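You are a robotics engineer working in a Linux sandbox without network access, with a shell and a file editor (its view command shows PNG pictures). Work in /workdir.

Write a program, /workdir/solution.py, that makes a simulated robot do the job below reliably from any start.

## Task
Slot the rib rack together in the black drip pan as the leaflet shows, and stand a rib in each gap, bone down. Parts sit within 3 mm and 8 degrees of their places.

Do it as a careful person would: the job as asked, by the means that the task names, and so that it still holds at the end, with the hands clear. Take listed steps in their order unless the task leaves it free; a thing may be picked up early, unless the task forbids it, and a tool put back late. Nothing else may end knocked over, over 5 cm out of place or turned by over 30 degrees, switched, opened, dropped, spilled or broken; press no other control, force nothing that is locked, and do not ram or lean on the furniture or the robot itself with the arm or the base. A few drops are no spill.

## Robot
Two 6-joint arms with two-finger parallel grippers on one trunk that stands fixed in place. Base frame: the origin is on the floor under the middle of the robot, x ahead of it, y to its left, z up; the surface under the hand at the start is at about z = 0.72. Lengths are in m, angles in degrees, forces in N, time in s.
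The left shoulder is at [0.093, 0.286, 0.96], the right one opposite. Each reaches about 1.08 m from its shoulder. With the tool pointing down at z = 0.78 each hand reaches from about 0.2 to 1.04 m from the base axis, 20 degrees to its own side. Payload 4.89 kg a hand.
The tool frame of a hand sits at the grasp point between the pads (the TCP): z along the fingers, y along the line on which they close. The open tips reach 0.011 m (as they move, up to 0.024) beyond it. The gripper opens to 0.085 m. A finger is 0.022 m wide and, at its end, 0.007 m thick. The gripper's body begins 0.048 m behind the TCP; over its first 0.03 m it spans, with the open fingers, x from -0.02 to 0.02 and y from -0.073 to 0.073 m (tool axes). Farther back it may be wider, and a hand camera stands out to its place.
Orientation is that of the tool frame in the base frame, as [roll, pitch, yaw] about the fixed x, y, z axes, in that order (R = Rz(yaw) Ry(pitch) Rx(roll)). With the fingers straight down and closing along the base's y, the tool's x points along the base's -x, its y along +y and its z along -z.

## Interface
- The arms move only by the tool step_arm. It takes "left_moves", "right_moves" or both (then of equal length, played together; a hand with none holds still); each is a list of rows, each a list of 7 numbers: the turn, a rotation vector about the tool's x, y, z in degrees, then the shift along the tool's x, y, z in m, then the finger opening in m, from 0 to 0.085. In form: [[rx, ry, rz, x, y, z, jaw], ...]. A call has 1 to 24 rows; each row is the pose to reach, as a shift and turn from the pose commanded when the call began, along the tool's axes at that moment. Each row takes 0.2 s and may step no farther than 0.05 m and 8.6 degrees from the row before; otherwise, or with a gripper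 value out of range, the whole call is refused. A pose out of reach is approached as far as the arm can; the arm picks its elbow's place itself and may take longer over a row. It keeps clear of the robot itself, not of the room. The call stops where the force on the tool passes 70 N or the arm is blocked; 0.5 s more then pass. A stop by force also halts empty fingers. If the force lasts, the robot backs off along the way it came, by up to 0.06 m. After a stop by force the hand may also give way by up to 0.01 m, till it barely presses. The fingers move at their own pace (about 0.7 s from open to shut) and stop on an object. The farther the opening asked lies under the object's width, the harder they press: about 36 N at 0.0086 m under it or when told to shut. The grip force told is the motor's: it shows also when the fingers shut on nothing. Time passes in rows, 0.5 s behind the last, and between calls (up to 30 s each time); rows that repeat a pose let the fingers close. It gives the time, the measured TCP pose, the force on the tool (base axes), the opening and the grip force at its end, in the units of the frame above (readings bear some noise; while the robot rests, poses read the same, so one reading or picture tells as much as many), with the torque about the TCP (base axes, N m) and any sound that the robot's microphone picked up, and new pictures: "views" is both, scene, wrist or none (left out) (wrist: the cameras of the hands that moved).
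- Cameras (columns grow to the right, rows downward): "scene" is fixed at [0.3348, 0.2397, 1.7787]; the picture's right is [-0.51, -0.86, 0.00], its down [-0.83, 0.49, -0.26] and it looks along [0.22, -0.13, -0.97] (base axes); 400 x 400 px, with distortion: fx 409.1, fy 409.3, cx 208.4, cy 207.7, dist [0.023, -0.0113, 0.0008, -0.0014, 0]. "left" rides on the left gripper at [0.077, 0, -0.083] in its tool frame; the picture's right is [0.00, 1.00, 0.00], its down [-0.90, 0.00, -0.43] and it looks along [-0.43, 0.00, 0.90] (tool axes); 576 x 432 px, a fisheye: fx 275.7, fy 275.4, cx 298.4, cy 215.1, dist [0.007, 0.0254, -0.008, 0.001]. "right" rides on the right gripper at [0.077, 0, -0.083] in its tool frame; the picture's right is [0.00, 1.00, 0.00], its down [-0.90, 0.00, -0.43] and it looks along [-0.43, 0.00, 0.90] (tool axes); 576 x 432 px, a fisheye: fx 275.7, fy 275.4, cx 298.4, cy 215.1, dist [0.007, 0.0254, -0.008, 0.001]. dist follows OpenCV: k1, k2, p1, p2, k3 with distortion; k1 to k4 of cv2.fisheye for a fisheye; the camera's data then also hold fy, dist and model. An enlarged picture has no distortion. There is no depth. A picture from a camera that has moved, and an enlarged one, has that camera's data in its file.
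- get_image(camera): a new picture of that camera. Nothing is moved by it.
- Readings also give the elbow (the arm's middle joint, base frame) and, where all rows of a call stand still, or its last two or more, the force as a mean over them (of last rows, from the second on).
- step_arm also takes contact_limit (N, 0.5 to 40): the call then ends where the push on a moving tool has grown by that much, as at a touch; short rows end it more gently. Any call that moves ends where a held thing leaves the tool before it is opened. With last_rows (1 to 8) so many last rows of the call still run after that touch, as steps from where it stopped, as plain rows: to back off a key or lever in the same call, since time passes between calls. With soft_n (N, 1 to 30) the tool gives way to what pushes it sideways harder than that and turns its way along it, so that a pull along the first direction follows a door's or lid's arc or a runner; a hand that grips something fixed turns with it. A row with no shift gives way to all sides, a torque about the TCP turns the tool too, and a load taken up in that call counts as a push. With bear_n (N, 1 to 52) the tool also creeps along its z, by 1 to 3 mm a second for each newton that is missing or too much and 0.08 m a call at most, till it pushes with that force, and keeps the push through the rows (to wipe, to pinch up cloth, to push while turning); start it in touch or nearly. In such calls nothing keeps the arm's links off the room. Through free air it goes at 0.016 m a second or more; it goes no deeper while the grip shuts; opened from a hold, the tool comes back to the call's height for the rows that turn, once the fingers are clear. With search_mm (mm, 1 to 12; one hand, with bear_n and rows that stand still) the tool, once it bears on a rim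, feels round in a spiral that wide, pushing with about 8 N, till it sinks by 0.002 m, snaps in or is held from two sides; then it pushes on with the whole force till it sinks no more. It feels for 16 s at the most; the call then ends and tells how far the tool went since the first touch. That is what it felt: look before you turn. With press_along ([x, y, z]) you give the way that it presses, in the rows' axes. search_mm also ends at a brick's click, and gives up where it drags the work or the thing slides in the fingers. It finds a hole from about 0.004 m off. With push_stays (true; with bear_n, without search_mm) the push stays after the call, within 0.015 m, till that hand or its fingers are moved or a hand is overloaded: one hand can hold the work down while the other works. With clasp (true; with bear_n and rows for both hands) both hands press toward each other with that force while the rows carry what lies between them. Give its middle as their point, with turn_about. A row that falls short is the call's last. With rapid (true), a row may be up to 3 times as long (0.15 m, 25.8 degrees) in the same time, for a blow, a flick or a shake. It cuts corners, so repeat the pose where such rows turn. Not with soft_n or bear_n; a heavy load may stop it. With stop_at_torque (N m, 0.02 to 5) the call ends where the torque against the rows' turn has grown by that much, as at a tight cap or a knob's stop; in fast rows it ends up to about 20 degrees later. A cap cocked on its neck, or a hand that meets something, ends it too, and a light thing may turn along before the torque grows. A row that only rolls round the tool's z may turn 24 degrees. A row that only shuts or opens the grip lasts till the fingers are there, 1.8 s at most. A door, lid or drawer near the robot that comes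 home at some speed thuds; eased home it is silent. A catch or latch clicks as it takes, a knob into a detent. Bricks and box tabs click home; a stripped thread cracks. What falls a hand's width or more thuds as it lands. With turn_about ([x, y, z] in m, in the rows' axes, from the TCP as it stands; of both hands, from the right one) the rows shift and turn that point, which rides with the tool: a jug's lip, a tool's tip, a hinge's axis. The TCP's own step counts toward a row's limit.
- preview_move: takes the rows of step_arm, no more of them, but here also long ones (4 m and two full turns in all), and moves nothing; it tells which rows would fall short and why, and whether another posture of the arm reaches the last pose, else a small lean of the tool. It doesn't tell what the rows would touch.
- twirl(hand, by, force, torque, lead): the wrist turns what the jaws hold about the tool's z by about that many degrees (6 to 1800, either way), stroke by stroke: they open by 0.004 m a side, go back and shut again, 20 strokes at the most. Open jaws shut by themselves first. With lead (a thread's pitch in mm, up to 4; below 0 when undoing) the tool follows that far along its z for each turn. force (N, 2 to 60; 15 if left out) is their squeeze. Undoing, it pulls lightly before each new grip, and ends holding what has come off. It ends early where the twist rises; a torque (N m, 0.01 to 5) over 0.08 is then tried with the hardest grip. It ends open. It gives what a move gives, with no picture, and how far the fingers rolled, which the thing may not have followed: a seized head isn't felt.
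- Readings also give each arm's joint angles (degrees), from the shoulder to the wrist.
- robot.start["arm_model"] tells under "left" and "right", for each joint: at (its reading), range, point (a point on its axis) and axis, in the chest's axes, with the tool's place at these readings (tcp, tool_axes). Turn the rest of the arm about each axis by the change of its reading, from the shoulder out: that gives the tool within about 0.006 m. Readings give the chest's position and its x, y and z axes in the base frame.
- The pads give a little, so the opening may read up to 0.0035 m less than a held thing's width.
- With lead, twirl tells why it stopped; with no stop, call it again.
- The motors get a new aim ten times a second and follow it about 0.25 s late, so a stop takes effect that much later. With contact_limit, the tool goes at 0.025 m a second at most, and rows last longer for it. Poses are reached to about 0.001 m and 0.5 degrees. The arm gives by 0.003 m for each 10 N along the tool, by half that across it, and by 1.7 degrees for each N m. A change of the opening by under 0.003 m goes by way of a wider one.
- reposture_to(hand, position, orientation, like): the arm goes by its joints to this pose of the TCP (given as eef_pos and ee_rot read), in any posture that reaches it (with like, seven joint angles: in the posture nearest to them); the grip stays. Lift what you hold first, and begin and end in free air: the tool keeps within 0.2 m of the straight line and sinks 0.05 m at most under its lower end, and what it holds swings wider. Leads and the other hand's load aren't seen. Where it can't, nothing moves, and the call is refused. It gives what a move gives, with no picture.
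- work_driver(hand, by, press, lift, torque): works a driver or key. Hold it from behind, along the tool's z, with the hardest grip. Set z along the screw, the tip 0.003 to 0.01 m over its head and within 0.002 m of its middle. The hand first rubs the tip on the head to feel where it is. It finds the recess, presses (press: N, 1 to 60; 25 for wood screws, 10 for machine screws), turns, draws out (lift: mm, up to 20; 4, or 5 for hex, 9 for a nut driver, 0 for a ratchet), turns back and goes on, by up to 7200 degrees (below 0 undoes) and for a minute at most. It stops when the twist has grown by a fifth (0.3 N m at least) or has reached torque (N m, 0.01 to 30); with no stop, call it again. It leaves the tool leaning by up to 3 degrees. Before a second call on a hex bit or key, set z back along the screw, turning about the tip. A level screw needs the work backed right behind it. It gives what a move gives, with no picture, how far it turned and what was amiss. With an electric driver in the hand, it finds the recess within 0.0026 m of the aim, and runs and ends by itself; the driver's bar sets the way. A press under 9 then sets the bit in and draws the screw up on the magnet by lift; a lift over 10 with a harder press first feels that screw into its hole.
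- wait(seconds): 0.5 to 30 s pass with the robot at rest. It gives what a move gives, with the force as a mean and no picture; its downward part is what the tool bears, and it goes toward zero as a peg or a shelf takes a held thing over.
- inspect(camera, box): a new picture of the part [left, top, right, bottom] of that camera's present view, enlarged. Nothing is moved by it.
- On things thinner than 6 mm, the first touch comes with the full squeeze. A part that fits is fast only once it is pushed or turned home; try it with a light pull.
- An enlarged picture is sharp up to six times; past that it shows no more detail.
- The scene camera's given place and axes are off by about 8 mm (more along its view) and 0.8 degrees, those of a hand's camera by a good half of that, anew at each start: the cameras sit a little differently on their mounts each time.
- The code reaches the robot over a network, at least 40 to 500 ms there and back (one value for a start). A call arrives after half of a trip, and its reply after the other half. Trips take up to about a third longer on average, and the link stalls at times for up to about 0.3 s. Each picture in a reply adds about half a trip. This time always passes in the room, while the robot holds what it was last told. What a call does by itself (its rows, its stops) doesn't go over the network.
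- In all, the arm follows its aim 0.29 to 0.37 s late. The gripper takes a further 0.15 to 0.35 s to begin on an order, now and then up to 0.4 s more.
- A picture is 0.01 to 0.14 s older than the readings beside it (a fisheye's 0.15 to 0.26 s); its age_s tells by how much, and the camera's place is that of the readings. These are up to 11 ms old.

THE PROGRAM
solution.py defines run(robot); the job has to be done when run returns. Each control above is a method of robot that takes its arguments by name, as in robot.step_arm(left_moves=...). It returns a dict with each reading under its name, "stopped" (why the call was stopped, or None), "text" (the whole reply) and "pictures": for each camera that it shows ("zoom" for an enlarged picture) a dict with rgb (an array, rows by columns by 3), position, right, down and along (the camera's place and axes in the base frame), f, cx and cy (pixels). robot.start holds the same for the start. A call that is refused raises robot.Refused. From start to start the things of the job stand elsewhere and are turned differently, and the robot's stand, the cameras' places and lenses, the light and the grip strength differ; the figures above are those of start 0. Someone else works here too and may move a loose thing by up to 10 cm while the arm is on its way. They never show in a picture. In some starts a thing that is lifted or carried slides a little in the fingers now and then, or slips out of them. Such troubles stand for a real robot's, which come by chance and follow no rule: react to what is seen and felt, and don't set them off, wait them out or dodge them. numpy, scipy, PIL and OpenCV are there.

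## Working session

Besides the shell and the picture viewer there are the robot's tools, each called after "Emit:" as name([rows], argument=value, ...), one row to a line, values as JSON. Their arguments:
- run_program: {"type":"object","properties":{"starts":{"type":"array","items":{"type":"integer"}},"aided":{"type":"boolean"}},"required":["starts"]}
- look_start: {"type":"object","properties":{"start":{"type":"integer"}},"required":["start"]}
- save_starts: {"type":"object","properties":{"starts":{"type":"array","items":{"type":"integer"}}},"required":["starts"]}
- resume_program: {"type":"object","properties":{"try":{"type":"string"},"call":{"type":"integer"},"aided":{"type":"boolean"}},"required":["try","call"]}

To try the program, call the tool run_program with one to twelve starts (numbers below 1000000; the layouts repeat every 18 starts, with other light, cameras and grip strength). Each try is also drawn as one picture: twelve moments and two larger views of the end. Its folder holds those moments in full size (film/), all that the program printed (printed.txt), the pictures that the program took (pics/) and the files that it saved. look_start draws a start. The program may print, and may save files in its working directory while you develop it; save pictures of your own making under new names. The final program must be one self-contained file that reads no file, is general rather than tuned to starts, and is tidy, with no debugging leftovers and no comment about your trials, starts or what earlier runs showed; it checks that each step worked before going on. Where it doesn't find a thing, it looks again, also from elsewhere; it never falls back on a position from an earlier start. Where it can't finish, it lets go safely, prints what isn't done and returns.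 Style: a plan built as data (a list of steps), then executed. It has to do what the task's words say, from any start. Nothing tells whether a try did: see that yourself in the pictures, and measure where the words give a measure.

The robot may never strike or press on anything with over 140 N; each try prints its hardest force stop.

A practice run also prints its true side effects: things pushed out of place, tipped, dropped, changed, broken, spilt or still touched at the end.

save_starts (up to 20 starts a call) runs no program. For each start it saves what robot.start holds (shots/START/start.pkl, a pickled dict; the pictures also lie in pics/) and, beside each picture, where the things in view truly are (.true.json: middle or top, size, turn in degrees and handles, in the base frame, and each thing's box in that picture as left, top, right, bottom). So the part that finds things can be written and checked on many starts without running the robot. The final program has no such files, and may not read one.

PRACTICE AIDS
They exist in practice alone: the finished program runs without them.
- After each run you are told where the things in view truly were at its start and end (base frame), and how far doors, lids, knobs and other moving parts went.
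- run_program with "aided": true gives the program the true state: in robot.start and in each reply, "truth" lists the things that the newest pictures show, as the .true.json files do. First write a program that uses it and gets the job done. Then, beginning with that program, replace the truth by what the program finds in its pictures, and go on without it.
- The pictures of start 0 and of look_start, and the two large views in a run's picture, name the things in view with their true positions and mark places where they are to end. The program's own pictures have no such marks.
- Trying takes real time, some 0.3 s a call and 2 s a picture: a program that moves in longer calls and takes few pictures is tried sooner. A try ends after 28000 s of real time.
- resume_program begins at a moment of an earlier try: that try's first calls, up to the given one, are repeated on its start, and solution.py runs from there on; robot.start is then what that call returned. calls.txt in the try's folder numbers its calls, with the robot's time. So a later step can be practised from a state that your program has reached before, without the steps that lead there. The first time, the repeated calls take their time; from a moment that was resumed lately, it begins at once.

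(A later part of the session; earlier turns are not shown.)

```bash
cd /workdir; cat src/44_ribs.py src/45_fallen.py src/50_moves.py
```

```text
# ---------------------------------------------------------------- the ribs

def rounded_block(size, radius):
    """Points on a block with round edges and corners."""
    ball = unit(lattice(*[(0, 0.42, 1)] * 3)[1:])
    corner = np.array(size) / 2 - radius + radius * ball
    return np.vstack([corner * signs for signs in lattice(*[(1, -1)] * 3)])


RIB_BODY = rounded_block((0.1205, 0.037, 0.048), 0.0095)
BONE_ENDS = [shift(end, 0, -0.014) for end in (0.066, -0.066)]
# The heights over the table on which a rib may rest: table or tray, the stand, the rails.
FLOORS = np.array([0.001, SIZE["stand"][2], SEAT_FOOT["rib"]])


def refine_rib(rib, views, covers=(), freedom=LEVEL, reaches=(0.008, 0.004, 0.002, 0.0012)):
    def response(view, rows, scale):
        red = pixel_values(view.redness, rows)
        change = np.linalg.norm(step_across(pixel_values(view.colour, rows)), axis=-1)
        inside, outside = np.roll(red, 5, axis=1), np.roll(red, -5, axis=1)
        return change / 40 * ramp(inside, 0.3, 0.5) * ramp(inside - outside, 0.03, 0.25)

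    def lines(view, pose):
        points, directions = silhouette(view, pose, RIB_BODY, 0.003)
        shown = ~hidden(view, carry(pose, points), [Thing("bone", pose @ end) for end in BONE_ENDS])
        return points[shown], directions[shown]

    return fit_outline(rib, views, lines, response, freedom, reaches, covers)


def bone_evidence(pose, views):
    """How much more meat the end faces show over their middle than under it: over 0 if the bone is at -z."""
    total, weights = 0.0, 0.3
    for view, end in product(views, (1, -1)):
        facing = unit(carry(inverse(pose), view.eye) - (0.06 * end, 0, 0))[0] * end
        over, under = (carry(pose, lattice([0.06 * end], (-0.006, 0, 0.006), [z])) for z in (0.013, -0.013))
        weight = ramp(facing, 0.25, 0.6) * view.sample(view.open_area, np.vstack([over, under])).min()
        total += weight * (view.sample(view.meatiness, over).mean() - view.sample(view.meatiness, under).mean())
        weights += weight
    return total / weights


def come_to_rest(pose):
    """A rib's pose, made level if it is nearly so."""
    level = levelled(pose)
    square = min((level @ turn("x", roll) for roll in (0, 90, 180, 270)), key=lambda other: apart(other, pose)[1])
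    return square if apart(square, pose)[1] < 7 else pose


def oddness(rib):
    """From 0 for a rib that stands on a surface to 1 for one that would hover on its side."""
    hover = np.abs(rib.place[2] - half_height(rib) - TABLE - FLOORS).min()
    return 0.7 * ramp(hover, 0.003, 0.008) + 0.3 * (tilt(rib.pose) > 45)


def find_ribs(views, centre, half, covers=()):
    """The ribs that lie within `half` of a centre, whichever way up."""
    guesses = []
    for foot in (0.002, SEAT_FOOT["rib"]):
        grid, values, seen = plan_view(views, "meatiness", TABLE + foot + 0.034, centre, half)
        score, yaw = match_rectangle(grid, values, seen, (0.118, 0.04), np.arange(-90, 90, 6), 0.02, 0.012)
        for cell in peaks(score, 0.3, 0.02)[:8]:
            flat = shift(*grid[cell][:2], TABLE + foot) @ turn("z", yaw[cell])
            guesses += [raised(flat, 0.026), raised(flat, 0.019) @ turn("x", 90)]
    ribs = []
    for _ in range(2):
        fits = []
        for guess in guesses:
            near = best_views(views, guess[:3, 3], 6)
            others = [rib for rib in ribs if np.linalg.norm(rib.place - guess[:3, 3]) > 0.03]
            if len(near) > 1:
                pose, share, count = refine_rib(Thing("rib", guess), near, [*covers, *others], FREE,
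                                                (0.012, 0.007, 0.004, 0.002))
                fits.append((share * (count > 60), Thing("rib", come_to_rest(pose)), near))
        ribs = []
        for share, rib, near in sorted(fits, key=lambda fit: 0.15 * oddness(fit[1]) - fit[0]):
            if share > 0.58 and all(box_distance(rib.place, other) > 0.008 for other in ribs):
                upright = tilt(rib.pose) < 45
                if bone_evidence(rib.pose, near) < (-0.15 if upright else 0):
                    rib.pose = rib.pose @ turn("x", 180)
                ribs.append(rib)
        guesses = [rib.pose for rib in ribs]
    return ribs
# ---------------------------------------------------------------- plates that have fallen

def plate_corners(kind):
    half, _, top = np.array(SIZE[kind]) / 2
    cut = CHAMFER[kind]
    one_end = np.array([(half, 0, -top), (half, 0, top - cut - 1e-4), (half - cut, 0, top)])
    return np.vstack([one_end, one_end[::-1] * [-1, 1, 1]])


@cache
def plate_lines(kind, spacing):
    """Points and directions on a plate's long sides, its ends and its slots, and last on its bare face."""
    ring, (length, _, height) = plate_corners(kind), SIZE[kind]
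    slots, mouth = (SLOTS, height / 2) if kind == "rail" else (RAILS, -height / 2)
    walls = [lattice(np.r_[slots - 0.002, slots + 0.002], [0], [mouth - np.sign(mouth) * depth]) for depth in (0.004, 0.012)]
    face = lattice(length * np.linspace(-0.36, 0.36, 8), [0], mouth * np.linspace(-0.7, 0.1, 4))
    sides = [along_lines(ring[[k]], ring[[(k + 1) % 6]], spacing * length / 0.09) for k in (2, 5)]
    ends = [along_lines(ring[k:k + 2], ring[k + 1:k + 3], spacing * height / 0.06) for k in (0, 3)]
    return [*sides, *ends, along_lines(*walls, spacing), (face, np.resize(np.eye(3)[[0, 2, 0]], face.shape))]


def placed(lines, poses):
    """A model's points and directions in the room, for each of its poses."""
    turned = poses[:, :3, :3].transpose(0, 2, 1)
    return lines[0] @ turned + poses[:, None, :3, 3], lines[1] @ turned


def edge_share(points, directions, views, covers=()):
    """For each row of points, how much of it lies on edges in the pictures."""
    total, count = 0.4, 1.0
    for view in views:
        strength, weight = view.edges(points, directions)
        weight = weight * ~hidden(view, points.reshape(-1, 3), covers).reshape(weight.shape)
        total, count = total + (strength * weight).mean(axis=-1), count + weight.mean(axis=-1)
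    return total / count


def outline_scores(kind, poses, views, covers=(), spacing=0.009):
    """For each pose of a plate, how well all parts of its outline lie on edges while none crosses its face."""
    *parts, face = (edge_share(*placed(lines, poses), views, covers) for lines in plate_lines(kind, spacing))
    return np.prod(parts, axis=0) ** (1 / len(parts)) - 0.5 * face


def straight_edges(view, centre, half):
    """The long straight edges of a picture, each as two points on a level plane."""
    cell = 0.0008
    xs, ys = (c + np.arange(-half, half, cell) for c in centre[:2])
    grid = np.stack([*np.meshgrid(xs, ys), np.full((len(ys), len(xs)), TABLE + 0.05)], axis=-1)
    ends = [np.zeros((0, 2, 2))]
    for channel in np.moveaxis(view.sample(view.shade, grid), 2, 0)[::2]:
        found = cv2.createLineSegmentDetector(scale=0.6).detect(np.uint8(np.clip(105 * channel - 337, 0, 255)))[0]
        ends += [] if found is None else [found.reshape(-1, 2, 2)]
    ends = grid[0, 0] + cell * np.pad(np.vstack(ends), [(0, 0), (0, 0), (0, 1)])
    long = np.linalg.norm(ends[:, 1] - ends[:, 0], axis=1) > 0.035
    return ends[long & (view.sample(view.open_area, ends.mean(axis=1)) > 0.5)]


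def level_lines(views, centre, half):
    """The nearly level lines in the room on which edges of several pictures agree, the clearest first."""
    edges = [straight_edges(view, centre, half) for view in views]
    found, sources = [np.zeros((0, 2, 3))], []
    for i, j in combinations(range(len(views)), 2):
        eye, rays, theirs = views[i].eye, edges[i] - views[i].eye, edges[j] - views[j].eye
        normals = unit(np.cross(theirs[:, 0], theirs[:, 1]))
        with np.errstate(all="ignore"):
            depths = (normals @ (views[j].eye - eye))[:, None, None] / np.einsum("nk,mek->nme", normals, rays)
            lines = eye + rays * depths[..., None]
            likely = ((np.abs(lines[..., 2] - TABLE - 0.055) < 0.06).all(axis=-1)
                      & (np.abs(unit(lines[..., 1, :] - lines[..., 0, :])[..., 2]) < 0.35)
                      & (np.linalg.norm(lines.mean(axis=2) - edges[j].mean(axis=1)[:, None], axis=-1) < 0.09))
        found.append(lines[likely])
        sources += [{(j, n), (i, m)} for n, m in np.argwhere(likely)]
    lines = np.vstack(found)
    spans = lines[:, 1:] - lines[:, :1]
    scores = edge_share(lines[:, :1] + np.linspace(0, 1, 10)[:, None] * spans, unit(spans), views)
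    scores -= 0.3 * np.abs(unit(spans)[:, 0, 2])
    kept, used = np.zeros((0, 2, 3)), set()
    for k in np.argsort(-scores)[:(scores > 0.4).sum()]:
        if not used & sources[k]:
            used |= sources[k]
            aside = np.linalg.norm(np.cross(lines[k] - kept[:, :1], unit(kept[:, 1:] - kept[:, :1])), axis=-1)
            if not ((aside.max(axis=1) < 0.003) & (np.linalg.norm((lines[k] - kept).mean(axis=1), axis=1) < 0.03)).any():
                kept = np.vstack([kept, lines[None, k]])
    return kept[:200]


def refine_fallen(plate, views, covers, freedom):
    """Fits a plate to its whole outline. Returns its pose and how well that outline shows."""
    body = np.vstack([plate_corners(plate.kind) + (0, side, 0) for side in (-0.0012, 0.0012)])

    def response(view, rows, scale):
        return np.linalg.norm(step_across(pixel_values(view.shade, rows)), axis=-1) / 0.3

    pose = fit_outline(plate, views, lambda view, pose: silhouette(view, pose, body, 0.003), response, freedom,
                       (0.004, 0.0025, 0.0015), covers)[0]
    return pose, outline_scores(plate.kind, pose[None], views, covers, 0.004)[0]


def refit_plate(plate, views, covers, freedom=LEVEL):
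    """Fits a plate by what shows best of it: the upper edge if it stands, else its outline."""
    return refine_plate(plate, views) if tilt(plate.pose) < 15 else refine_fallen(plate, views, covers, freedom)


def lay_flat(plate, views, covers):
    """The plate, made flat across if it is nearly so: pictures tell little of so narrow a thing's lean."""
    if abs(tilt(plate.pose) - 90) > 8:
        return plate
    flat = plate.at(plate.pose @ turn("x", np.degrees(np.arctan(plate.pose[2, 2] / plate.pose[2, 1]))))
    return plate.at(refine_fallen(flat, views, covers, np.multiply(FREE, (1, 1, 1, 0, 1, 1)))[0])


def plates_along(kind, line, views):
    """The likeliest poses of a plate that has a long side on this line, with rough scores."""
    length, _, height = SIZE[kind]
    way, play = unit(line[1] - line[0]), max(length - np.linalg.norm(line[1] - line[0]), 0) / 2 + 0.006
    axis = (shift(*line.mean(axis=0)) @ turn("z", np.degrees(np.arctan2(way[1], way[0])))
            @ turn("y", -np.degrees(np.arcsin(way[2]))))
    slides = np.array([shift(along) for along in np.arange(-play, play, 0.002)])
    guesses = []
    for side in (1, -1):
        poses = np.array([axis @ turn("x", roll) @ shift(z=-side * height / 2) for roll in range(-112, 113, 4)])
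        poses = poses[(poses[:, 2, 3] - np.abs(poses[:, 2, 2]) * height / 2 > TABLE - 0.004) & (poses[:, 2, 2] < 0.96)]
        if len(poses):
            far_side = edge_share(*placed(plate_lines(kind, 0.012)[side > 0], poses), views)
            for pose in poses[np.argsort(-far_side)[:3]]:
                scores = outline_scores(kind, pose @ slides, views, spacing=0.014)
                guesses.append((scores.max(), pose @ slides[scores.argmax()]))
    if line[:, 2].min() > TABLE + height:
        rounds = (((1, 0.003, 5), (2, 0.006, 5), (5, 0.02, 3)), ((0, play, len(slides)),),
                  ((1, 0.001, 3), (2, 0.003, 5), (4, 0.03, 3), (5, 0.01, 3)))
        pose, score = search_pose(axis @ shift(z=-height / 2),
                                  lambda poses: edge_scores(kind, poses, views, spacing=0.005), rounds)
        guesses.append((score - 0.28, pose))
    return guesses


def same_place(a, b):
    along, across, over = np.abs(carry(inverse(a), b[:3, 3]))
    return along < 0.015 and across < 0.005 and over < 0.008 and a[:3, 2] @ b[:3, 2] > 0.95


def overlaps(plate, others):
    """Whether a good part of a plate lies where other plates are."""
    return sum((box_distance(body_points(plate), other) < 0.003).mean() for other in others) > 0.6


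def find_fallen(kind, views, centre, covers):
    """The plate that shows most clearly near a centre apart from the known things, whichever way it lies, or None."""
    plates = [thing for thing in covers if thing.kind in CHAMFER]
    guesses = [guess for line in level_lines(views, centre, 0.18)
               if all(box_distance(line, plate).max() > 0.003 for plate in plates)
               for guess in plates_along(kind, line, views)]
    best, least, tried = None, 0.45, []
    for _, guess in sorted(guesses, key=lambda guess: -guess[0]):
        if len(tried) < 20 and not any(same_place(guess, other) for other in tried):
            tried.append(guess)
            pose, score = refit_plate(Thing(kind, guess), views, covers, FREE)
            # An upper edge alone is more easily mistaken than a whole outline.
            score -= 0.28 * (tilt(guess) < 15)
            if score > least and not overlaps(Thing(kind, pose), plates):
                best, least = Thing(kind, pose), score
    return best and lay_flat(best, views, covers)
# ---------------------------------------------------------------- getting about

CARRY_FOOT = TABLE + 0.115
SHRUB_CORNER = np.array([-0.23, 0.452])


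def clearance(tools, opening, things, sink=0.0):
    """The least distance of a hand from the things and the table, in any of these poses."""
    points = np.vstack([carry(tool, hand_points(opening, sink)) for tool in tools])
    least = points[:, 2].min() - TABLE
    for thing in things:
        low = points[:, 2] < thing.place[2] + half_height(thing) + least
        least = box_distance(points[low], thing).min(initial=least)
    return least


class Mover:
    """Moves the hands about the table, clear of the shrub, the leaflet and each other."""

    def __init__(self, robot):
        self.hands = {side: Hand(robot, side) for side in ("right", "left")}
        self.shrub = self.leaflet = None

    def other(self, hand):
        return self.hands["left" if hand.side == "right" else "right"]

    def room(self, hand, tool):
        """Free space between an arm and the shrub at the table's left end."""
        if self.shrub is None:
            return 1.0
        elbow, joint, side, _ = hand.limb(tool)
        share = np.linspace(0, 1, 15)[:, None]
        points = np.vstack([elbow + share * (joint - elbow) - 0.007 * side, joint + 0.02 * side, tool[:3, 3]])
        radius = np.r_[0.062 - 0.016 * share[:, 0] ** 2, 0.043, 0.075]
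        short = self.shrub - points[:, :2]
        return (np.linalg.norm(np.maximum(short, 0), axis=1) + np.minimum(short.max(axis=1), 0) - radius).min()

    def allows(self, hand, tool):
        return hand.reaches(tool) and self.room(hand, tool) > 0

    def within_reach(self, hand, tool):
        """The nearest pose with the same orientation that the arm can take with room to spare."""
        home = unit((hand.base - tool[:3, 3]) * [1, 1, 0])
        tall = [self.leaflet] if self.leaflet else []
        for distance, way in product(np.arange(0, 0.4, 0.02), (home, [0, -1, 0], [-1, 0, 0])):
            pose = moved(tool, distance * np.array(way))
            if (hand.limb(pose)[3] < hand.STRETCH - 0.01 and self.room(hand, pose) > 0.02
                    and clearance([pose], 0.085, tall) > 0.03):
                return pose
        return PARKED[hand.side]

    def route(self, hand, goal):
        """Poses that lead to the goal by the shortest of a few ways that keep off the shrub, leaflet and other hand."""
        start, escape = hand.aim, []
        if self.room(hand, start) < -0.004:
            start = self.within_reach(hand, start)
            escape = [start]

        def margins(pose):
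            sheet = clearance([pose], hand.jaw, [self.leaflet]) if self.leaflet else 1.0
            own_side = hand.outward * (pose[1, 3] - self.other(hand).aim[1, 3])
            return np.array([self.room(hand, pose), sheet, hand.STRETCH + 0.03 - hand.limb(pose)[3], own_side])

        wanted = np.minimum(np.minimum(margins(start), margins(goal)), 0.025) - 0.002
        asides = [shift(0, -0.1), shift(-0.08, -0.16), shift(-0.12, 0)]
        ways = [[]] + [[aside @ end] for aside in asides for end in (goal, start)]
        ways += [[one @ start, other @ goal] for one, other in product(asides, asides)]

        def shortfall(vias):
            path = [start, *vias, goal]
            poses = [between(a, b, share) for a, b in zip(path, path[1:]) for share in np.linspace(0.08, 1, 12)]
            return max(max((wanted - margins(pose)).max() for pose in poses), 0)

        best = next((vias for vias in ways if shortfall(vias) == 0), None)
        return [*escape, *(min(ways, key=shortfall) if best is None else best), goal]

    def go(self, hand, goal, settle=0):
        """Goes to a pose in the free air over the table; after a stop, once more from a little higher."""
        for _ in range(2):
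            if not hand.move(*self.route(hand, goal), settle=settle):
                return
            if hand.load and not hand.holds(hand.load):
                return
            hand.move(raised(hand.aim, 0.03))
        raise Trouble(f"the {hand.side} hand's way is blocked")

    def travel(self, hand, goal, settle=2):
        self.park(self.other(hand))
        self.go(hand, goal, settle)

    def park(self, hand):
        if not hand.parked:
            self.go(hand, PARKED[hand.side])

    def nearer_hand(self, point):
        tool = shift(point[0], point[1], TABLE + 0.2) @ downward()
        return min(self.hands.values(),
                   key=lambda hand: apart(self.within_reach(hand, tool), tool)[0] + 0.03 * hand.parked)

    def view_from(self, hand, point, distance, yaw=0, pitch=0, roll=0):
        """A picture of a point, taken from that distance or from as near as the arm can."""
        tool = downward(yaw, pitch, roll)
        tool[:3, 3] = point - tool[:3, :3] @ (distance * unit(np.array([-0.25, 0, 0.97])) + CAMERA)
        tool[2, 3] = max(tool[2, 3], TABLE + (0.25 if hand.load else 0.16))
        if not hand.load:
            hand.jaw = 0.085
        self.travel(hand, self.within_reach(hand, tool))
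        return hand.look()
```

```bash
cd /workdir; cat src/55_looking.py src/57_grips.py
```

```text
# ---------------------------------------------------------------- looking round

# Each hand's first views: the spot (ahead, outward), its distance, and the hand's yaw, pitch and roll.
SURVEY = ((-0.02, 0.02, 0.33, 0, 0, 0), (0.03, 0.09, 0.25, -80, 0, 0), (0.08, 0.04, 0.38, -35, 30, 0),
          (-0.08, -0.06, 0.25, 0, 0, 24), (0.0, -0.08, 0.38, 70, 0, 0), (-0.04, 0.1, 0.28, 10, 10, -22))
# The leans from which a spot is studied, three at a time.
GLANCES = ((0, 0, 0), (0, 28, 14), (0, 8, -22), (50, 10, 0), (-50, 10, 0), (0, 30, -12), (20, 0, 20), (0, 18, 0),
           (-30, 0, -14))
# Spots around the pan from which the whole table is seen.
SPOTS = ((0.0, -0.28), (0.16, -0.25), (0.12, 0.0), (-0.12, -0.05), (0.0, 0.22))


class Watcher(Mover):
    """Knows where the things are: the plates in the stand (`stock`), fitted (`rack`) or elsewhere (`strays`)."""

    def __init__(self, robot):
        super().__init__(robot)
        self.first_views = [hand.view(robot.start, side) for side, hand in self.hands.items()]
        self.pan = self.stand = None
        self.pan_dragged = False
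        self.stock, self.strays, self.ribs, self.rack = [], [], [], []

    def seat(self, step):
        height = SEAT_FOOT[step.part] + (SIZE[step.part][2] - SIZE["pan"][2]) / 2
        return self.pan.pose @ shift(step.across, step.along, height) @ turn("z", 90 * (step.part == "rail"))

    def things(self, but=None):
        fitted = [Thing(step.part, self.seat(step)) for step in self.rack]
        known = [*pan_pieces(self.pan), self.stand, self.leaflet, *self.stock, *self.strays, *self.ribs, *fitted]
        return [thing for thing in known if thing and thing is not but]

    def covers(self, but=None):
        """The things that may hide another's outline."""
        loads = [Thing(hand.load.kind, hand.measured @ inverse(hand.held)) for hand in self.hands.values() if hand.load]
        return [thing for thing in self.things(but) + loads if thing.kind in ("rail", "divider", "rib")]

    def in_the_way(self, thing):
        """Whether a loose part lies where the rack belongs."""
        return box_distance(body_points(thing), Thing("rack", self.pan.pose)).min() < 0

    def study(self, point, round_number=0, distance=0.26, hand=None):
        """Three views of a spot; each round takes them from other sides."""
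        hand = hand or self.nearer_hand(point)
        first = 3 * (round_number % 3)
        return [self.view_from(hand, np.array(point), distance, *lean) for lean in GLANCES[first:first + 3]]

    def survey(self, _step):
        self.pan, score = find_pan(self.first_views)
        for y in (-0.1, -0.3, 0.05):
            if score < 0.35:
                self.pan, score = find_pan(self.study((0.68, y, TABLE), 0, 0.4, self.hands["right"]))
        if score < 0.35:
            raise Trouble("the pan is not to be seen")
        self.shrub = self.pan.place[:2] + SHRUB_CORNER
        views = []
        for nearer in (0.0, 0.04):
            for side, middle in (("right", -0.14), ("left", 0.02)):
                hand = self.hands[side]
                for ahead, out, distance, yaw, pitch, roll in SURVEY:
                    spot = self.pan.place + (ahead - nearer, middle + out * hand.outward, 0)
                    views.append(self.view_from(hand, spot, distance + nearer, yaw * hand.outward, pitch, roll))
            marks = calibrate(views)
            if len(marks) > 400:
                break
        else:
            raise Trouble("the cameras do not agree with each other")
        self.leaflet, rough = find_leaflet(marks, self.pan), self.pan
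        self.locate_pan(views)
        if apart(rough.pose, self.pan.pose)[0] < 0.025:
            self.shrub = self.pan.place[:2] + SHRUB_CORNER
        self.ribs = find_ribs(views, self.pan.place + (0.03, -0.08, 0), (0.3, 0.45))
        self.stand = find_stand(views[-6:], self.pan.place + (0, 0.25, 0))[0]
        self.locate_plates(0)

    def locate_pan(self, views, hand=None):
        for round_number in range(4):
            if round_number or not views:
                views = self.study(self.pan.place, round_number, 0.33, hand)
            pan, score = find_pan(views)
            pan.pose, share, count = fit_pan(pan, views, self.covers())
            if score > 0.3 and share > 0.68 - 0.03 * round_number and count > 100:
                self.pan, self.pan_dragged = pan, False
                return
        raise Trouble("the pan is not to be seen")

    def check_pan(self, view):
        """Follows the pan if it has crept, and finds it anew if it has been moved."""
        pose, share, count = refine_pan(self.pan, [view], [self.stand, *self.covers()])
        if share > 0.68 and count > 50 and apart(self.pan.pose, pose)[0] < 0.002:
            self.pan.pose = between(self.pan.pose, pose, 0.4 * share ** 2)
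        else:
            self.locate_pan([], view.hand)

    def locate_plates(self, round_number):
        hand = self.nearer_hand(self.stand.place)
        yaw, pitch, roll = GLANCES[round_number % len(GLANCES)]
        views = [self.view_from(hand, carry(self.stand.pose, spot), 0.25, yaw, pitch + more, roll)
                 for spot, more in (((-0.02, -0.04, 0.02), 0), ((0.03, 0.04, 0.03), 20), ((-0.04, 0.05, 0.03), 0))]
        # A plate that lies on the stand hides its edge, so its last known place counts for something.
        pose, share, _ = refine_stand(self.stand, views, self.strays)
        fits = [(Thing("stand", pose), share + 0.1), find_stand(views, self.stand.place)]
        kinds = [kind for kind in CHAMFER if self.wanted(kind)]
        finds = [(find_plates(views, stand, kinds, self.stock), stand, share) for stand, share in fits if share > 0.3]
        self.stock, self.stand, _ = max(finds, key=lambda find: 0.15 * len(find[0]) + find[2],
                                        default=([], self.stand, 0))
        self.strays = [plate for plate in self.strays if not overlaps(plate, self.stock)]

    def wanted(self, kind):
        """How many plates of a kind are still to be fitted."""
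        return sum(step.part == kind and step not in self.rack for step in PLAN)

    def missing(self, kind):
        """How many plates of a kind are not accounted for."""
        return self.wanted(kind) - sum(plate.kind == kind for plate in self.stock + self.strays)

    def locate_strays(self, kind, point):
        """Finds the missing plates that lie around a point."""
        point = np.array([point[0], point[1], TABLE + 0.03])
        views = self.study(point, 0, 0.28) + self.study(point, 1, 0.28)
        while self.missing(kind) > 0:
            plate = find_fallen(kind, views, point, self.covers())
            if plate is None:
                return
            self.strays.append(plate)

    def gather(self, kind, near):
        """Looks for the plates of a kind till all are accounted for: in the stand, near a point, then everywhere."""
        spots = [near, self.stand.place, self.pan.place, *(self.pan.place + (*spot, 0) for spot in SPOTS)]
        for round_number, spot in enumerate(spots):
            if round_number < 3:
                self.locate_plates(round_number)
            if self.missing(kind) > 0:
                if round_number == 0:
                    with suppress(Trouble):
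                        self.locate_pan([])
                self.locate_strays(kind, spot)
            if self.missing(kind) <= 0:
                return

    def locate_ribs(self, point, round_number=0):
        """Finds anew the ribs that lie around a point; one that has toppled is also seen from its end and its side."""
        views = self.study((point[0], point[1], TABLE + 0.04), round_number)
        plates = [thing for thing in self.covers() if thing.kind != "rib"]
        found = find_ribs(views, point, (0.2, 0.2), plates)
        toppled = [rib for rib in found if tilt(rib.pose) > 15]
        for rib, (aside, pitch) in product(toppled[:2], ((0, 35), (90, 20))):
            yaw = (heading(levelled(rib.pose)) + aside + 90) % 180 - 90
            views.append(self.view_from(self.nearer_hand(rib.place), rib.place, 0.25, yaw, pitch))
        if toppled:
            found = find_ribs(views, point, (0.2, 0.2), plates)
        kept = [rib for rib in self.ribs if np.abs(rib.place - point)[:2].max() > 0.13]
        self.ribs = found + [rib for rib in kept if all(box_distance(rib.place, new) > 0.008 for new in found)]

    def confirm(self, thing, views):
        """Fits a thing where it is thought to be. Returns how far off that was, or None if it is not there."""
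        if thing.kind == "rib":
            pose, share, count = refine_rib(thing, views, self.covers(thing))
            seen = share > 0.62 and count > 30
        else:
            pose, share = refit_plate(thing, views, self.covers(thing))
            seen = share > (0.45 if tilt(thing.pose) < 15 else 0.38)
        if not seen:
            return None
        off, thing.pose = apart(thing.pose, pose)[0], pose
        return off
# ---------------------------------------------------------------- choosing a grip or a push

# The ways in which a part may be gripped, the plainest first: lean along and across it, place along it, depth, opening.
GRIPS = {
    "rail": ((0, 12, -12, 24), (0,), (0, 0.015, -0.015, 0.03, -0.03), (0.018, 0.014), (0.018,)),
    "divider": ((0, 15, 30, 38, 45), (0,), (0, -0.012, -0.024), (0.028, 0.022), (0.02,)),
    "rib": ((0, 15, -15, 28, -28), (0,), (0, 0.02, -0.02), (0.016, 0.013), (0.06, 0.052, 0.046, 0.043)),
    "far rib": ((0, 15, -15, 28, -28), (0, 10, -10, 18, -18, 25, -25), (0, 0.02, -0.02), (0.032, 0.026),
                (0.07, 0.06, 0.052)),
    "stray rail": ((0, 15), (0,), (0, 0.022, -0.022, 0.036, -0.036, 0.05, -0.05), (0.018, 0.013), (0.018, 0.012)),
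    "stray divider": ((0, 15, 30), (0,), (0, 0.022, -0.022, 0.034, -0.034), (0.028, 0.02, 0.015), (0.02, 0.014)),
    "stray rib": ((0, 15, -15, 28, -28), (0,), (0, 0.022, -0.022), (0.016, 0.013), (0.066, 0.054, 0.044)),
    "lying rail": ((0,), (0,), (0.028, -0.028, 0.04, -0.04, 0.014, -0.014, 0), (0,), (0.048, 0.043)),
    "lying divider": ((0,), (0,), (0.028, -0.028, 0.016, -0.016), (0,), (0.075, 0.071)),
    "lying rib": ((0, 15, 28), (0,), (0.028, -0.028, 0.04, -0.04), (0.026, 0.02), (0.076, 0.066, 0.06)),
}
# Where over the pan a part may pass from hand to hand: shift ahead, shift to the left, yaw.
STATIONS = [(x, y, yaw) for yaw in (0, 35, -35) for x, y in ((0, 0), (-0.07, -0.05), (-0.07, -0.16))]


@dataclass
class Grip:
    """`local` is the tool in the thing's frame, and `up` the way in that frame from which it comes.

    `goal` is where the grip brings the thing, `reverse` says that it arrives end for end, and `then`
    is the grip with which the other hand takes it over there.
    """

    hand: Hand
    local: np.ndarray
    up: np.ndarray
    opening: float
    goal: np.ndarray
    reverse: bool
    cost: float
    then: "Grip" = None

    def tool(self, thing, short=0.0):
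        return thing.pose @ moved(self.local, short * self.up)


def grip_pose(size, pitch, roll, offset, depth):
    """The tool in a thing's frame, with its lowest finger corner `depth` under the thing's top."""
    lean = downward(0, pitch, roll)
    tips = carry(lean, lattice((-0.011, 0.011), (-size[1] / 2, size[1] / 2), [tip_reach(size[1])]))
    return shift(offset - 0.012 * lean[0, 2], -0.012 * lean[1, 2], size[2] / 2 - depth - tips[:, 2].min()) @ lean


def lift_to_carry(thing):
    """How far a thing has to rise to pass over everything on the table."""
    return max(CARRY_FOOT - thing.place[2] + half_height(thing), 0.05)


def cheapest(plans):
    return min(filter(None, plans), key=lambda plan: plan.cost, default=None)


def squared(found, planned):
    """The planned hold of a thing, moved and leaned in the pads' plane to where the tool was found."""
    error = untwist(inverse(planned) @ found)
    return planned @ twist(error * [1, 0, 1, 0, 1, 0])


@dataclass
class Push:
    hand: Hand
    thing: Thing
    tool: np.ndarray
    stroke: np.ndarray
    cost: float = 0.0


class Planner(Watcher):
    """Chooses how to get hold of a part."""

    def choose_grip(self, thing, goal, others, ways, side=0, hands=None):
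        """The plainest grip with which one arm can take the thing and bring it to the goal, or None.

        `side` turns the grip about the thing's length, for a thing that does not stand the right way up.
        """
        ways, face = GRIPS[ways], turn("x", side)
        size = thing.size[[0, 2, 1]] if side % 180 else thing.size
        options = sorted(((pitch / 25) ** 2 + 0.1 * (pitch < 0) + abs(roll) / 7 + abs(abs(offset) - ways[2][0]) / 0.015
                          + (ways[3][0] - depth) / 0.006 + (ways[4][0] - opening) / 0.012,
                          pitch, roll, offset, depth, opening) for pitch, roll, offset, depth, opening in product(*ways))
        rises, best = (lift_to_carry(thing), lift_to_carry(thing.at(goal))), None
        for (cost, *shape, opening), half_turn in product(options, (0, 180)):
            if best and cost >= best.cost:
                break
            local = face @ turn("z", half_turn) @ grip_pose(size, *shape)
            take, gap = thing.pose @ local, None
            for hand, reverse in product(hands or self.hands.values(), (False, True)):
                put = goal @ turn("z", 180 * reverse) @ local
                poses = [take, put, raised(take, rises[0]), raised(put, rises[1])]
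                yaws = np.abs([heading(take), heading(put)])
                if (yaws.max() > (150 if side else 125) or max(take[2, 2], put[2, 2]) > -0.5
                        or not all(self.allows(hand, pose) for pose in poses)):
                    continue
                if gap is None:
                    way_in = sweep(take, 0.03 * (thing.pose @ face)[:3, 2])
                    gap = clearance(way_in, opening, others, 0.007 * (size[2] < 0.01))
                least = min(gap, clearance([put], round(size[1] + 0.004, 4), others) + 0.003)
                room = min(self.room(hand, pose) for pose in poses)
                total = (cost + max(0.02 - room, 0) / 0.015 + max(0.004 - least, 0) / 0.001 + yaws.sum() / 400
                         + 0.3 * hand.parked)
                if least > 0 and (best is None or total < best.cost):
                    best = Grip(hand, local, face[:3, 2], opening, goal, reverse, total)
        return best

    def choose_turn(self, thing, goal, others, side):
        """The grips with which a thing on its side is stood up: it passes from hand to hand, leaning halfway."""
        best = None
        for number, (x, y, yaw) in enumerate(STATIONS):
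            for giver in self.hands.values():
                if best and best.cost < 4 + 0.3 * number:
                    return best
                station = shift(*(self.pan.place[:2] + (x, y)), CARRY_FOOT + 0.04) @ turn("z", yaw)
                station = station @ turn("x", 45 * giver.outward)
                grip = self.choose_grip(thing, station, others, "lying " + thing.kind, side, [giver])
                if grip:
                    tool = station @ turn("z", 180 * grip.reverse) @ grip.local
                    body = Thing("gripper", tool @ shift(z=FINGER_TIP - SIZE["gripper"][2] / 2))
                    grip.then = self.choose_grip(thing.at(station), goal, [body, *others], "stray " + thing.kind,
                                                 0, [self.other(giver)])
                if grip and grip.then:
                    grip.cost += grip.then.cost + 0.3 * number
                    best = cheapest([best, grip])
        return best

    def plan_grip(self, thing, goal, others=None):
        """The best way to bring a part to its goal however it lies, or None."""
        others = self.things(but=thing) if others is None else others
        if tilt(thing.pose) < 5 and thing not in self.strays:
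            return self.choose_grip(thing, goal, others, thing.kind)
        direct = tilt(thing.pose) < 58 and self.choose_grip(thing, goal, others, "stray " + thing.kind)
        return direct or cheapest(self.choose_turn(thing, goal, others, side) for side in (90, -90)
                                  if tilt(thing.pose @ turn("x", side)) < 50)

    def choose_push(self, thing, others, way, spots):
        """The plainest pose from which a shut hand can push the thing this way at one of the spots, or None."""
        ahead, bearing = unit(way), np.degrees(np.arctan2(way[1], way[0]))
        for pitch, gap, spot, yaw in product((0, -28, 28, -38, 38, -48, 48), (0.02, 0.03), spots,
                                             (90, -90, 0, 180, 65, -65, 115, -115, 45, -45, 135, -135)):
            tip = spot - gap * ahead + (0.011 * abs(np.sin(np.radians(pitch))) - 0.002) * UP
            tool = shift(*tip) @ downward(bearing + yaw, pitch) @ shift(z=-FINGER_TIP)
            stroke = way + (gap - 0.01) * ahead
            poses = [raised(pose, rise) for pose in (tool, moved(tool, stroke)) for rise in (0, 0.08)]
            hands = [hand for hand in self.hands.values() if all(self.allows(hand, pose) for pose in poses)]
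            if (hands and abs(heading(tool)) < 150
                    and clearance(sweep(raised(tool, 0.005), 0.045 * UP), 0, [thing, *others]) > 0.003
                    and clearance(sweep(raised(tool, 0.005), stroke), 0, others) > 0.003):
                return Push(max(hands, key=lambda hand: self.room(hand, tool)), thing, tool, stroke)
        return None

    def slides_freely(self, thing, others, way):
        """Whether a thing can slide this way without running into another or toward the table's edges."""
        path = np.array([body_points(thing.at(pose)) for pose in sweep(thing.pose, way)])
        gaps = [box_distance(path, other).min(axis=1) for other in others if box_distance(thing.place, other) < 0.3]
        before, after = (np.abs(place - self.pan.place) - (0.14, 0.3, 1) for place in (thing.place, thing.place + way))
        return (all(gap.min() > min(gap[0], 0.004) - 0.003 for gap in gaps)
                and (after <= np.maximum(before, 0) + 0.005).all())

    def plan_push(self, thing, goal):
        """The push after which a part is easiest to grip; failing that, one that makes it lie differently."""
        others, half, best = self.things(but=thing), thing.size / 2, None
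        axes = [0] + [axis for axis in (1, 2) if abs(thing.pose[2, axis]) < 0.5 and half[axis] > 0.01]
        for distance, axis, sign in product((0.025, 0.04, 0.06, 0.1, 0.15, 0.18), axes, (1, -1)):
            way = distance * unit(sign * thing.pose[:3, axis] * [1, 1, 0])
            if best and best.cost < distance / 0.06 or not self.slides_freely(thing, others, way):
                continue
            asides = [(0, 0, -share * half[2]) for share in (0, 0.4, 0.7)] if axis == 0 else lattice((0, 0.02, -0.02), [0], [0])
            push = self.choose_push(thing, others, way, carry(thing.pose, asides - sign * half * np.eye(3)[axis]))
            if push:
                after = thing.at(moved(thing.pose, way))
                on_stand = [(np.abs(carry(inverse(self.stand.pose), place)[:2]) < self.stand.size[:2] / 2 - 0.015).all()
                            for place in (thing.place, after.place)]
                grip = on_stand[0] == on_stand[1] and self.plan_grip(after, goal, others)
                push.cost = grip.cost + distance / 0.06 if grip else 30 + abs(distance - 0.06)
                best = cheapest([best, push])
        return best
```

```bash
cd /workdir; cat src/60_handling.py src/65_job.py src/70_plan.py
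```

```text
# ---------------------------------------------------------------- taking and setting down

class Dropped(Exception):
    """A part has left the fingers on the way, over this place."""

    def __init__(self, place):
        super().__init__()
        self.place = place


class Handler(Planner):
    """Takes, carries and sets down the parts. A hand's `held` is its tool in the frame of its `load`."""

    def knows(self, thing):
        return thing in self.stock + self.strays + self.ribs

    def forget(self, thing):
        for group in (self.stock, self.strays, self.ribs):
            if thing in group:
                group.remove(thing)

    def take(self, thing, grip):
        """Looks at the thing from ever nearer, grips it and lifts it. Returns the hand that has it then, or None."""
        hand, views = grip.hand, []
        over = grip.tool(thing, 0.04)
        over = raised(over, max(lift_to_carry(thing) - 0.06, CARRY_FOOT - TABLE - clearance([over], 0.05, []), 0.01))
        hand.jaw = max(grip.opening, 0.05)
        for pose in [self.within_reach(hand, shift(y=-0.09) @ over)] * (thing.kind != "rib") + [over]:
            self.travel(hand, pose)
            views.append(hand.look())
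        off = self.confirm(thing, views)
        if off is not None and off < 0.012:
            hand.jaw = grip.opening
            hand.move(grip.tool(thing, 0.04), settle=2)
            off = self.confirm(thing, views + [hand.look()])
            if off is not None and off < 0.004 and self.close_on(thing, grip):
                self.lift(thing, grip)
                return self.hand_over(hand, grip) if grip.then else hand
            hand.move(grip.tool(thing, 0.04), step=0.012)
            hand.move(raised(hand.aim, max(over[2, 3] - hand.aim[2, 3], 0)))
        if off is None:
            self.forget(thing)
        return None

    def close_on(self, thing, grip):
        """Brings the fingers round a thing and shuts them. Returns whether they hold it."""
        hand, flat = grip.hand, np.abs(grip.up) @ thing.size < 0.01
        hand.move(grip.tool(thing, 0.034))
        touched = hand.move(grip.tool(thing), step=0.005, contact_limit=6)
        if touched and not (flat and apart(hand.measured, grip.tool(thing))[0] < 0.003):
            return False
        hand.held = grip.local
        # A flat plate is pinched by its edges: the tips feel for what bears it, and grow longer as they shut.
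        if flat and (touched or hand.move(grip.tool(thing, -0.009), step=0.002, contact_limit=3)):
            hand.move(hand.aim @ shift(z=tip_reach(grip.opening) - tip_reach(hand.span(thing)) + 0.001))
        hand.set_jaw(max(hand.span(thing) - 0.012, 0))
        if not hand.holds(thing):
            hand.set_jaw(grip.opening)
            return False
        # The pads centre the thing and square it to themselves; along them it stays where it was.
        hand.held = turn("z", 180 * grip.reverse) @ squared(inverse(thing.pose) @ hand.measured, grip.local)
        return True

    def lift(self, thing, grip):
        hand, out = grip.hand, 0.02 * thing.pose[:3, :3] @ grip.up
        hand.load, rise = thing, lift_to_carry(thing)
        thing.pose = thing.pose @ turn("z", 180 * grip.reverse)
        self.forget(thing)
        hand.move(moved(hand.aim, out), step=0.01)
        self.carry(hand, raised(hand.aim, rise - out[2]))

    def hand_over(self, giver, grip):
        """Passes the held thing to the other hand, which grips it from its top. Returns that hand."""
        taker = grip.then.hand
        self.carry(giver, grip.goal @ giver.held, settle=2)
        for _ in range(3):
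            thing = giver.load.at(giver.measured @ inverse(giver.held))
            taker.jaw = grip.then.opening
            self.go(taker, grip.then.tool(thing, 0.09))
            held = self.close_on(thing, grip.then)
            if held:
                break
            taker.move(grip.then.tool(thing, 0.09), step=0.015)
            giver.play([giver.aim])
            self.check_hold(giver)
        else:
            raise Trouble("a part does not pass from hand to hand")
        taker.load, giver.load = thing.at(grip.then.goal), None
        giver.set_jaw(grip.opening)
        giver.move(giver.aim @ shift(z=-0.03), step=0.01)
        giver.move(giver.aim @ shift(z=-0.08))
        return taker

    def check_hold(self, hand):
        if not hand.holds(hand.load):
            hand.load = None
            raise Dropped(hand.measured[:3, 3])

    def carry(self, hand, goal, settle=0):
        self.check_hold(hand)
        self.travel(hand, goal, settle)
        self.check_hold(hand)

    def follow_slide(self, hand, view):
        """Notes how a rib has slid between the pads."""
        rib = Thing("rib", hand.measured @ inverse(hand.held))
        pose, share, count = refine_rib(rib, [view], (), (0.01, 0, 0.01, 0, 0.08, 0), (0.012, 0.006, 0.003, 0.0015))
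        if share > 0.6 and count > 30:
            hand.held = inverse(pose) @ hand.measured

    def lower(self, hand, step):
        """Brings the held part over its seat and lowers it till it touches. Returns the tool's pose for the seat."""
        part = hand.load
        self.carry(hand, raised(self.seat(step) @ hand.held, lift_to_carry(part.at(self.seat(step)))), settle=2)
        view = hand.look()
        if part.kind == "rib":
            self.follow_slide(hand, view)
        self.check_pan(view)
        goal = self.seat(step) @ hand.held
        self.carry(hand, raised(goal, lift_to_carry(part.at(self.seat(step)))))
        self.carry(hand, raised(goal, ENTRY[part.kind] + 0.018))
        if not hand.move(raised(goal, NARROWS[part.kind] + 0.004), step=0.004, contact_limit=5):
            over = hand.trimmed(raised(goal, NARROWS[part.kind] + 0.003))
            hand.move(over, hand.trimmed(raised(goal, -0.002)), step=0.003, contact_limit=5)
        return goal

    def work_in(self, hand, goal, width):
        """Presses a plate that has caught on a rim and feels for its slot. Returns how far it stays short."""
        def short():
            return hand.measured[2, 3] - goal[2, 3]

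        for spiral in (0, width, width, width):
            before = short()
            if before < 0.0025 or not hand.holds(hand.load):
                break
            hand.bear_down(spiral)
            self.pan_dragged = self.pan_dragged or spiral > 0
            if spiral and before - short() < 0.002:
                break
        return short()

    def centre(self, hand, goal):
        """Slides a rib on the rails by what the arm has missed, so that the opening fingers clear its neighbours."""
        for _ in range(2):
            miss = (goal[:3, 3] - hand.measured[:3, 3]) * (1, 1, 0)
            if 0.0006 < np.linalg.norm(miss) < 0.003:
                hand.move(moved(hand.aim, 0.8 * miss), settle=1)

    def let_go(self, hand):
        width, hand.load = hand.span(hand.load), None
        hand.set_jaw(width + (0.004 if width > 0.01 else 0.009))
        hand.move(raised(hand.aim, 0.036), step=0.012)

    def set_down(self, hand, place):
        """Lowers the held thing onto this place and lets go."""
        thing, goal = hand.load, place @ hand.held
        self.carry(hand, raised(goal, lift_to_carry(thing.at(place))))
        self.carry(hand, raised(goal, 0.03))
        hand.move(raised(goal, -0.012), step=0.004, contact_limit=5)
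        self.let_go(hand)
        hand.move(raised(hand.aim, 0.05))
        thing.pose = place

    def feel_height(self, hand, step):
        """Presses lightly on a plate. Returns how far its top stands over where it belongs, or None."""
        seat, size = self.seat(step), SIZE[step.part]
        choices = [seat @ turn("z", half) @ grip_pose(size, pitch, 0, 0.014 * (step.part == "rail"), 0)
                   for pitch in (0, 15, 30) for half in (0, 180)]
        tool = min(choices, key=lambda pose: (abs(heading(pose) - heading(hand.aim)) > 60) + (not hand.reaches(raised(pose, 0.085))))
        hand.jaw = 0.0
        hand.move(raised(hand.aim, 0.012), raised(tool, max(hand.aim[2, 3] - tool[2, 3], 0.03)), settle=2)
        touched = hand.move(raised(tool, -0.005), step=0.003, contact_limit=6)
        height = hand.measured[2, 3] - tool[2, 3]
        hand.move(raised(tool, 0.085))
        return height if touched else None

    def shove(self, push):
        """Pushes a thing along with the shut fingers, as far as it goes easily."""
        hand, tool = push.hand, push.tool
        hand.jaw = 0.0
        self.travel(hand, raised(tool, max(CARRY_FOOT + 0.02 - tool[2, 3], 0.08)))
        hand.move(raised(tool, 0.045))
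        if hand.move(tool, step=0.005, contact_limit=5):
            hand.move(raised(hand.aim, 0.001))
        if hand.aim[2, 3] < tool[2, 3] + 0.005:
            hand.move(moved(hand.aim, push.stroke), step=0.005, contact_limit=6)
            hand.move(moved(hand.aim, -0.006 * unit(push.stroke)))
        hand.move(raised(hand.aim, 0.09))
        self.forget(push.thing)
        return push.thing.place + push.stroke
# ---------------------------------------------------------------- the steps

TRIES = 10


def gaps():
    return [step for step in PLAN if step.part == "rib"]


class Job(Handler):
    def __init__(self, robot):
        super().__init__(robot)
        self.free_spots = []

    def fit_plate(self, step):
        for _ in range(TRIES):
            try:
                hand = self.fetch_plate(step)
                if hand and self.insert(hand, step):
                    return
            except Dropped as drop:
                self.gather(step.part, drop.place)
        raise Trouble(f"a {step.part} could not be fitted")

    def plates_for(self, step):
        """The plates that may go to this seat, in the order of the stand; one that lies in the pan has to go first."""
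        stock = sorted(self.stock, key=lambda plate: carry(inverse(self.stand.pose), plate.place) @ (0.1, 1, 0))
        plates = [plate for plate in stock + self.strays if plate.kind == step.part]
        return [plate for plate in plates if self.in_the_way(plate)] or plates

    def fetch_plate(self, step):
        """Takes the next plate that can be gripped, or else shifts one. Returns the hand that holds it, or None."""
        plates, seat = self.plates_for(step), self.seat(step)
        for plate in plates:
            grip = self.plan_grip(plate, seat)
            if grip:
                hand = self.take(plate, grip)
                if not hand and not self.knows(plate):
                    self.gather(step.part, plate.place)
                return hand
        plates.sort(key=lambda plate: plate in self.stock)
        push = next(filter(None, (self.plan_push(plate, seat) for plate in plates)), None)
        near = self.shove(push) if push else (plates or [self.stand])[0].place
        self.strays = [plate for plate in self.strays if np.linalg.norm(plate.place - near) > 0.15]
        self.gather(step.part, near)
        return None

    def insert(self, hand, step):
        """Slots the held plate in, lets go and feels for its top. Returns whether it sits where it belongs."""
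        for width in (4, 7, 10):
            if self.work_in(hand, self.lower(hand, step), width) < ENTRY[step.part] - 0.004:
                break
            self.carry(hand, raised(hand.aim, 0.06))
            self.locate_pan([], hand)
        else:
            raise Trouble(f"a {step.part} does not go in")
        self.let_go(hand)
        if self.pan_dragged:
            hand.move(raised(hand.aim, 0.05))
            self.locate_pan([], hand)
        height = self.feel_height(hand, step)
        if height is None:
            self.gather(step.part, self.seat(step)[:3, 3])
        elif abs(height) > 0.0015:
            self.strays.append(Thing(step.part, raised(self.seat(step), height)))
        else:
            self.rack.append(step)
        return step in self.rack

    def rib_in(self, step):
        """The rib that stands upright in this step's gap, or None."""
        for rib in self.ribs:
            along, across, over = np.abs(carry(inverse(self.seat(step)), rib.place))
            if along < 0.05 and across < 0.02 and over < 0.008 and tilt(rib.pose) < 10:
                return rib
        return None

    def sits_well(self, step, play):
        rib = self.rib_in(step)
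        if rib is None:
            return False
        angle = apart(levelled(rib.pose), self.seat(step))[1]
        return np.linalg.norm((rib.place - self.seat(step)[:3, 3])[:2]) < play and min(angle, 180 - angle) < 4

    def stand_rib(self, step):
        for attempt in range(TRIES):
            if self.sits_well(step, 0.0019 + 0.0001 * attempt):
                return
            try:
                self.bring_rib(self.rib_in(step) or self.next_rib(step, attempt), step, attempt)
            except Dropped as drop:
                self.locate_ribs(drop.place)
        raise Trouble("a rib could not be stood in its gap")

    def next_rib(self, step, attempt):
        """The loose rib that is easiest to take; if none is known, one more spot of the table is searched."""
        standing = [self.rib_in(other) for other in gaps()]
        loose = [rib for rib in self.ribs if rib not in standing]
        if not loose:
            self.locate_ribs(self.pan.place + (*SPOTS[attempt % len(SPOTS)], 0), attempt // len(SPOTS))
            return None

        def effort(rib):
            grip = tilt(rib.pose) < 58 and self.plan_grip(rib, self.seat(step))
            return (grip.cost if grip else 50 + tilt(rib.pose)) - 300 * self.in_the_way(rib)

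        return min(loose, key=effort)

    def bring_rib(self, rib, step, attempt):
        if rib is None:
            return
        place, grip = rib.pose, self.plan_grip(rib, self.seat(step))
        if grip is None:
            self.locate_ribs(self.rearrange(rib, step), attempt)
            return
        hand = self.take(rib, grip)
        if hand:
            if place[2, 3] < TABLE + 0.04 and tilt(place) < 5:
                self.free_spots.append(place)
            self.centre(hand, self.lower(hand, step))
            self.let_go(hand)
            self.check_rib(hand, step)
        elif not self.knows(rib):
            self.locate_ribs(rib.place, attempt)

    def rearrange(self, rib, step):
        """Moves a rib that cannot be taken straight to its gap. Returns where to look for it then.

        It is set down where an earlier one stood, tipped onto its side if it is upside down, or pushed along.
        """
        others, upside_down = self.things(but=rib), tilt(rib.pose) > 130
        spots = self.free_spots + ([levelled(rib.pose)] if upside_down and not self.in_the_way(rib) else [])
        spots = [spot for spot in spots if all(box_distance(spot[:3, 3], other) > 0.03 for other in others)]
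        if upside_down:
            goals = [raised(spot, 0.004) @ turn("x", roll) for spot in spots for roll in (125, -125)]
            grip = cheapest(self.choose_grip(rib, goal, others, "stray rib", 180) for goal in goals)
        else:
            grip = tilt(rib.pose) < 20 and cheapest(self.choose_grip(rib, spot, others, "far rib") for spot in spots)
        if grip:
            if self.take(rib, grip):
                self.set_down(grip.hand, grip.goal)
            return rib.place
        push = self.plan_push(rib, self.seat(step))
        return self.shove(push) if push else rib.place

    def check_rib(self, hand, step):
        """Looks from straight above at the rib in a gap."""
        hand.jaw = 0.085
        self.travel(hand, self.within_reach(hand, raised(self.seat(step), 0.106) @ downward()))
        view = hand.look()
        self.forget(self.rib_in(step))
        self.check_pan(view)
        rib = Thing("rib", self.seat(step))
        if self.confirm(rib, [view]) is None:
            self.locate_ribs(rib.place)
        else:
            self.ribs = [rib] + [other for other in self.ribs if box_distance(other.place, rib) > 0]

    def count_ribs(self, _step):
        """Looks at the ribs from nearby, and searches the table if any is missing."""
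        studied = []
        for rib in list(self.ribs):
            if all(np.abs(rib.place - spot).max() > 0.11 for spot in studied):
                group = [other.place for other in self.ribs if np.abs(other.place - rib.place).max() < 0.22]
                middle = (np.min(group, axis=0) + np.max(group, axis=0)) / 2
                studied.append(np.clip(middle, rib.place - 0.11, rib.place + 0.11))
                self.locate_ribs(studied[-1])
        for spot in SPOTS:
            if len(self.ribs) < len(gaps()):
                self.locate_ribs(self.pan.place + (*spot, 0), 1)

    def inspect(self, _step):
        """Looks over the ribs till all stand well, and sets right any that a later one has nudged."""
        for round_number in range(5):
            hand = self.nearer_hand(self.pan.place)
            for step in gaps():
                self.check_rib(hand, step)
            ends = self.view_from(hand, self.pan.place + 0.05 * UP, 0.25, heading(self.pan.pose), 28)
            for rib in filter(None, map(self.rib_in, gaps())):
                if bone_evidence(rib.pose, [ends]) < -0.15:
                    rib.pose = rib.pose @ turn("x", 180)
            amiss = [step for step in gaps() if not self.sits_well(step, 0.0022 + 0.0002 * round_number)]
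            if not amiss:
                return
            for step in amiss:
                self.stand_rib(step)
        raise Trouble("the ribs do not stay in the middle of their gaps")

    def withdraw(self, _step=None):
        """Puts back what a hand still holds, and parks the hands."""
        for hand in sorted(self.hands.values(), key=lambda hand: hand.parked):
            if hand.load:
                with suppress(Dropped):
                    self.set_down(hand, hand.load.pose)
            hand.jaw = 0.085 if hand.aim[2, 3] > CARRY_FOOT + 0.03 else hand.jaw
            hand.move(raised(hand.aim, max(CARRY_FOOT + 0.06 - hand.aim[2, 3], 0)))
            self.park(hand)
# ---------------------------------------------------------------- the plan

@dataclass(frozen=True)
class Step:
    """One step of the job: the method of Job that does it, and the part with its place in the pan."""

    name: str
    action: str
    part: str = ""
    across: float = 0.0
    along: float = 0.0


PLAN = [
    Step("finding the pan, the plates and the ribs", "survey"),
    *[Step(f"rail {n} in its clips", "fit_plate", "rail", across=across)
      for n, across in enumerate((0.035, -0.035), 1)],
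    *[Step(f"divider {n} across the rails", "fit_plate", "divider", along=along)
      for n, along in enumerate((0.11, 0.055, 0.0, -0.055, -0.11), 1)],
    Step("a close look at the ribs", "count_ribs"),
    *[Step(f"a rib in gap {n}", "stand_rib", "rib", along=along)
      for n, along in enumerate((0.0825, 0.0275, -0.0275, -0.0825), 1)],
    Step("the last look at the ribs", "inspect"),
    Step("hands clear", "withdraw"),
]


def run(robot):
    job = Job(robot)
    for number, step in enumerate(PLAN):
        try:
            getattr(job, step.action)(step)
        except (Trouble, robot.Refused) as reason:
            print(f"Stopped: {reason}. Not done: {'; '.join(left.name for left in PLAN[number:])}.")
            with suppress(Trouble, robot.Refused):
                job.withdraw()
            return
```

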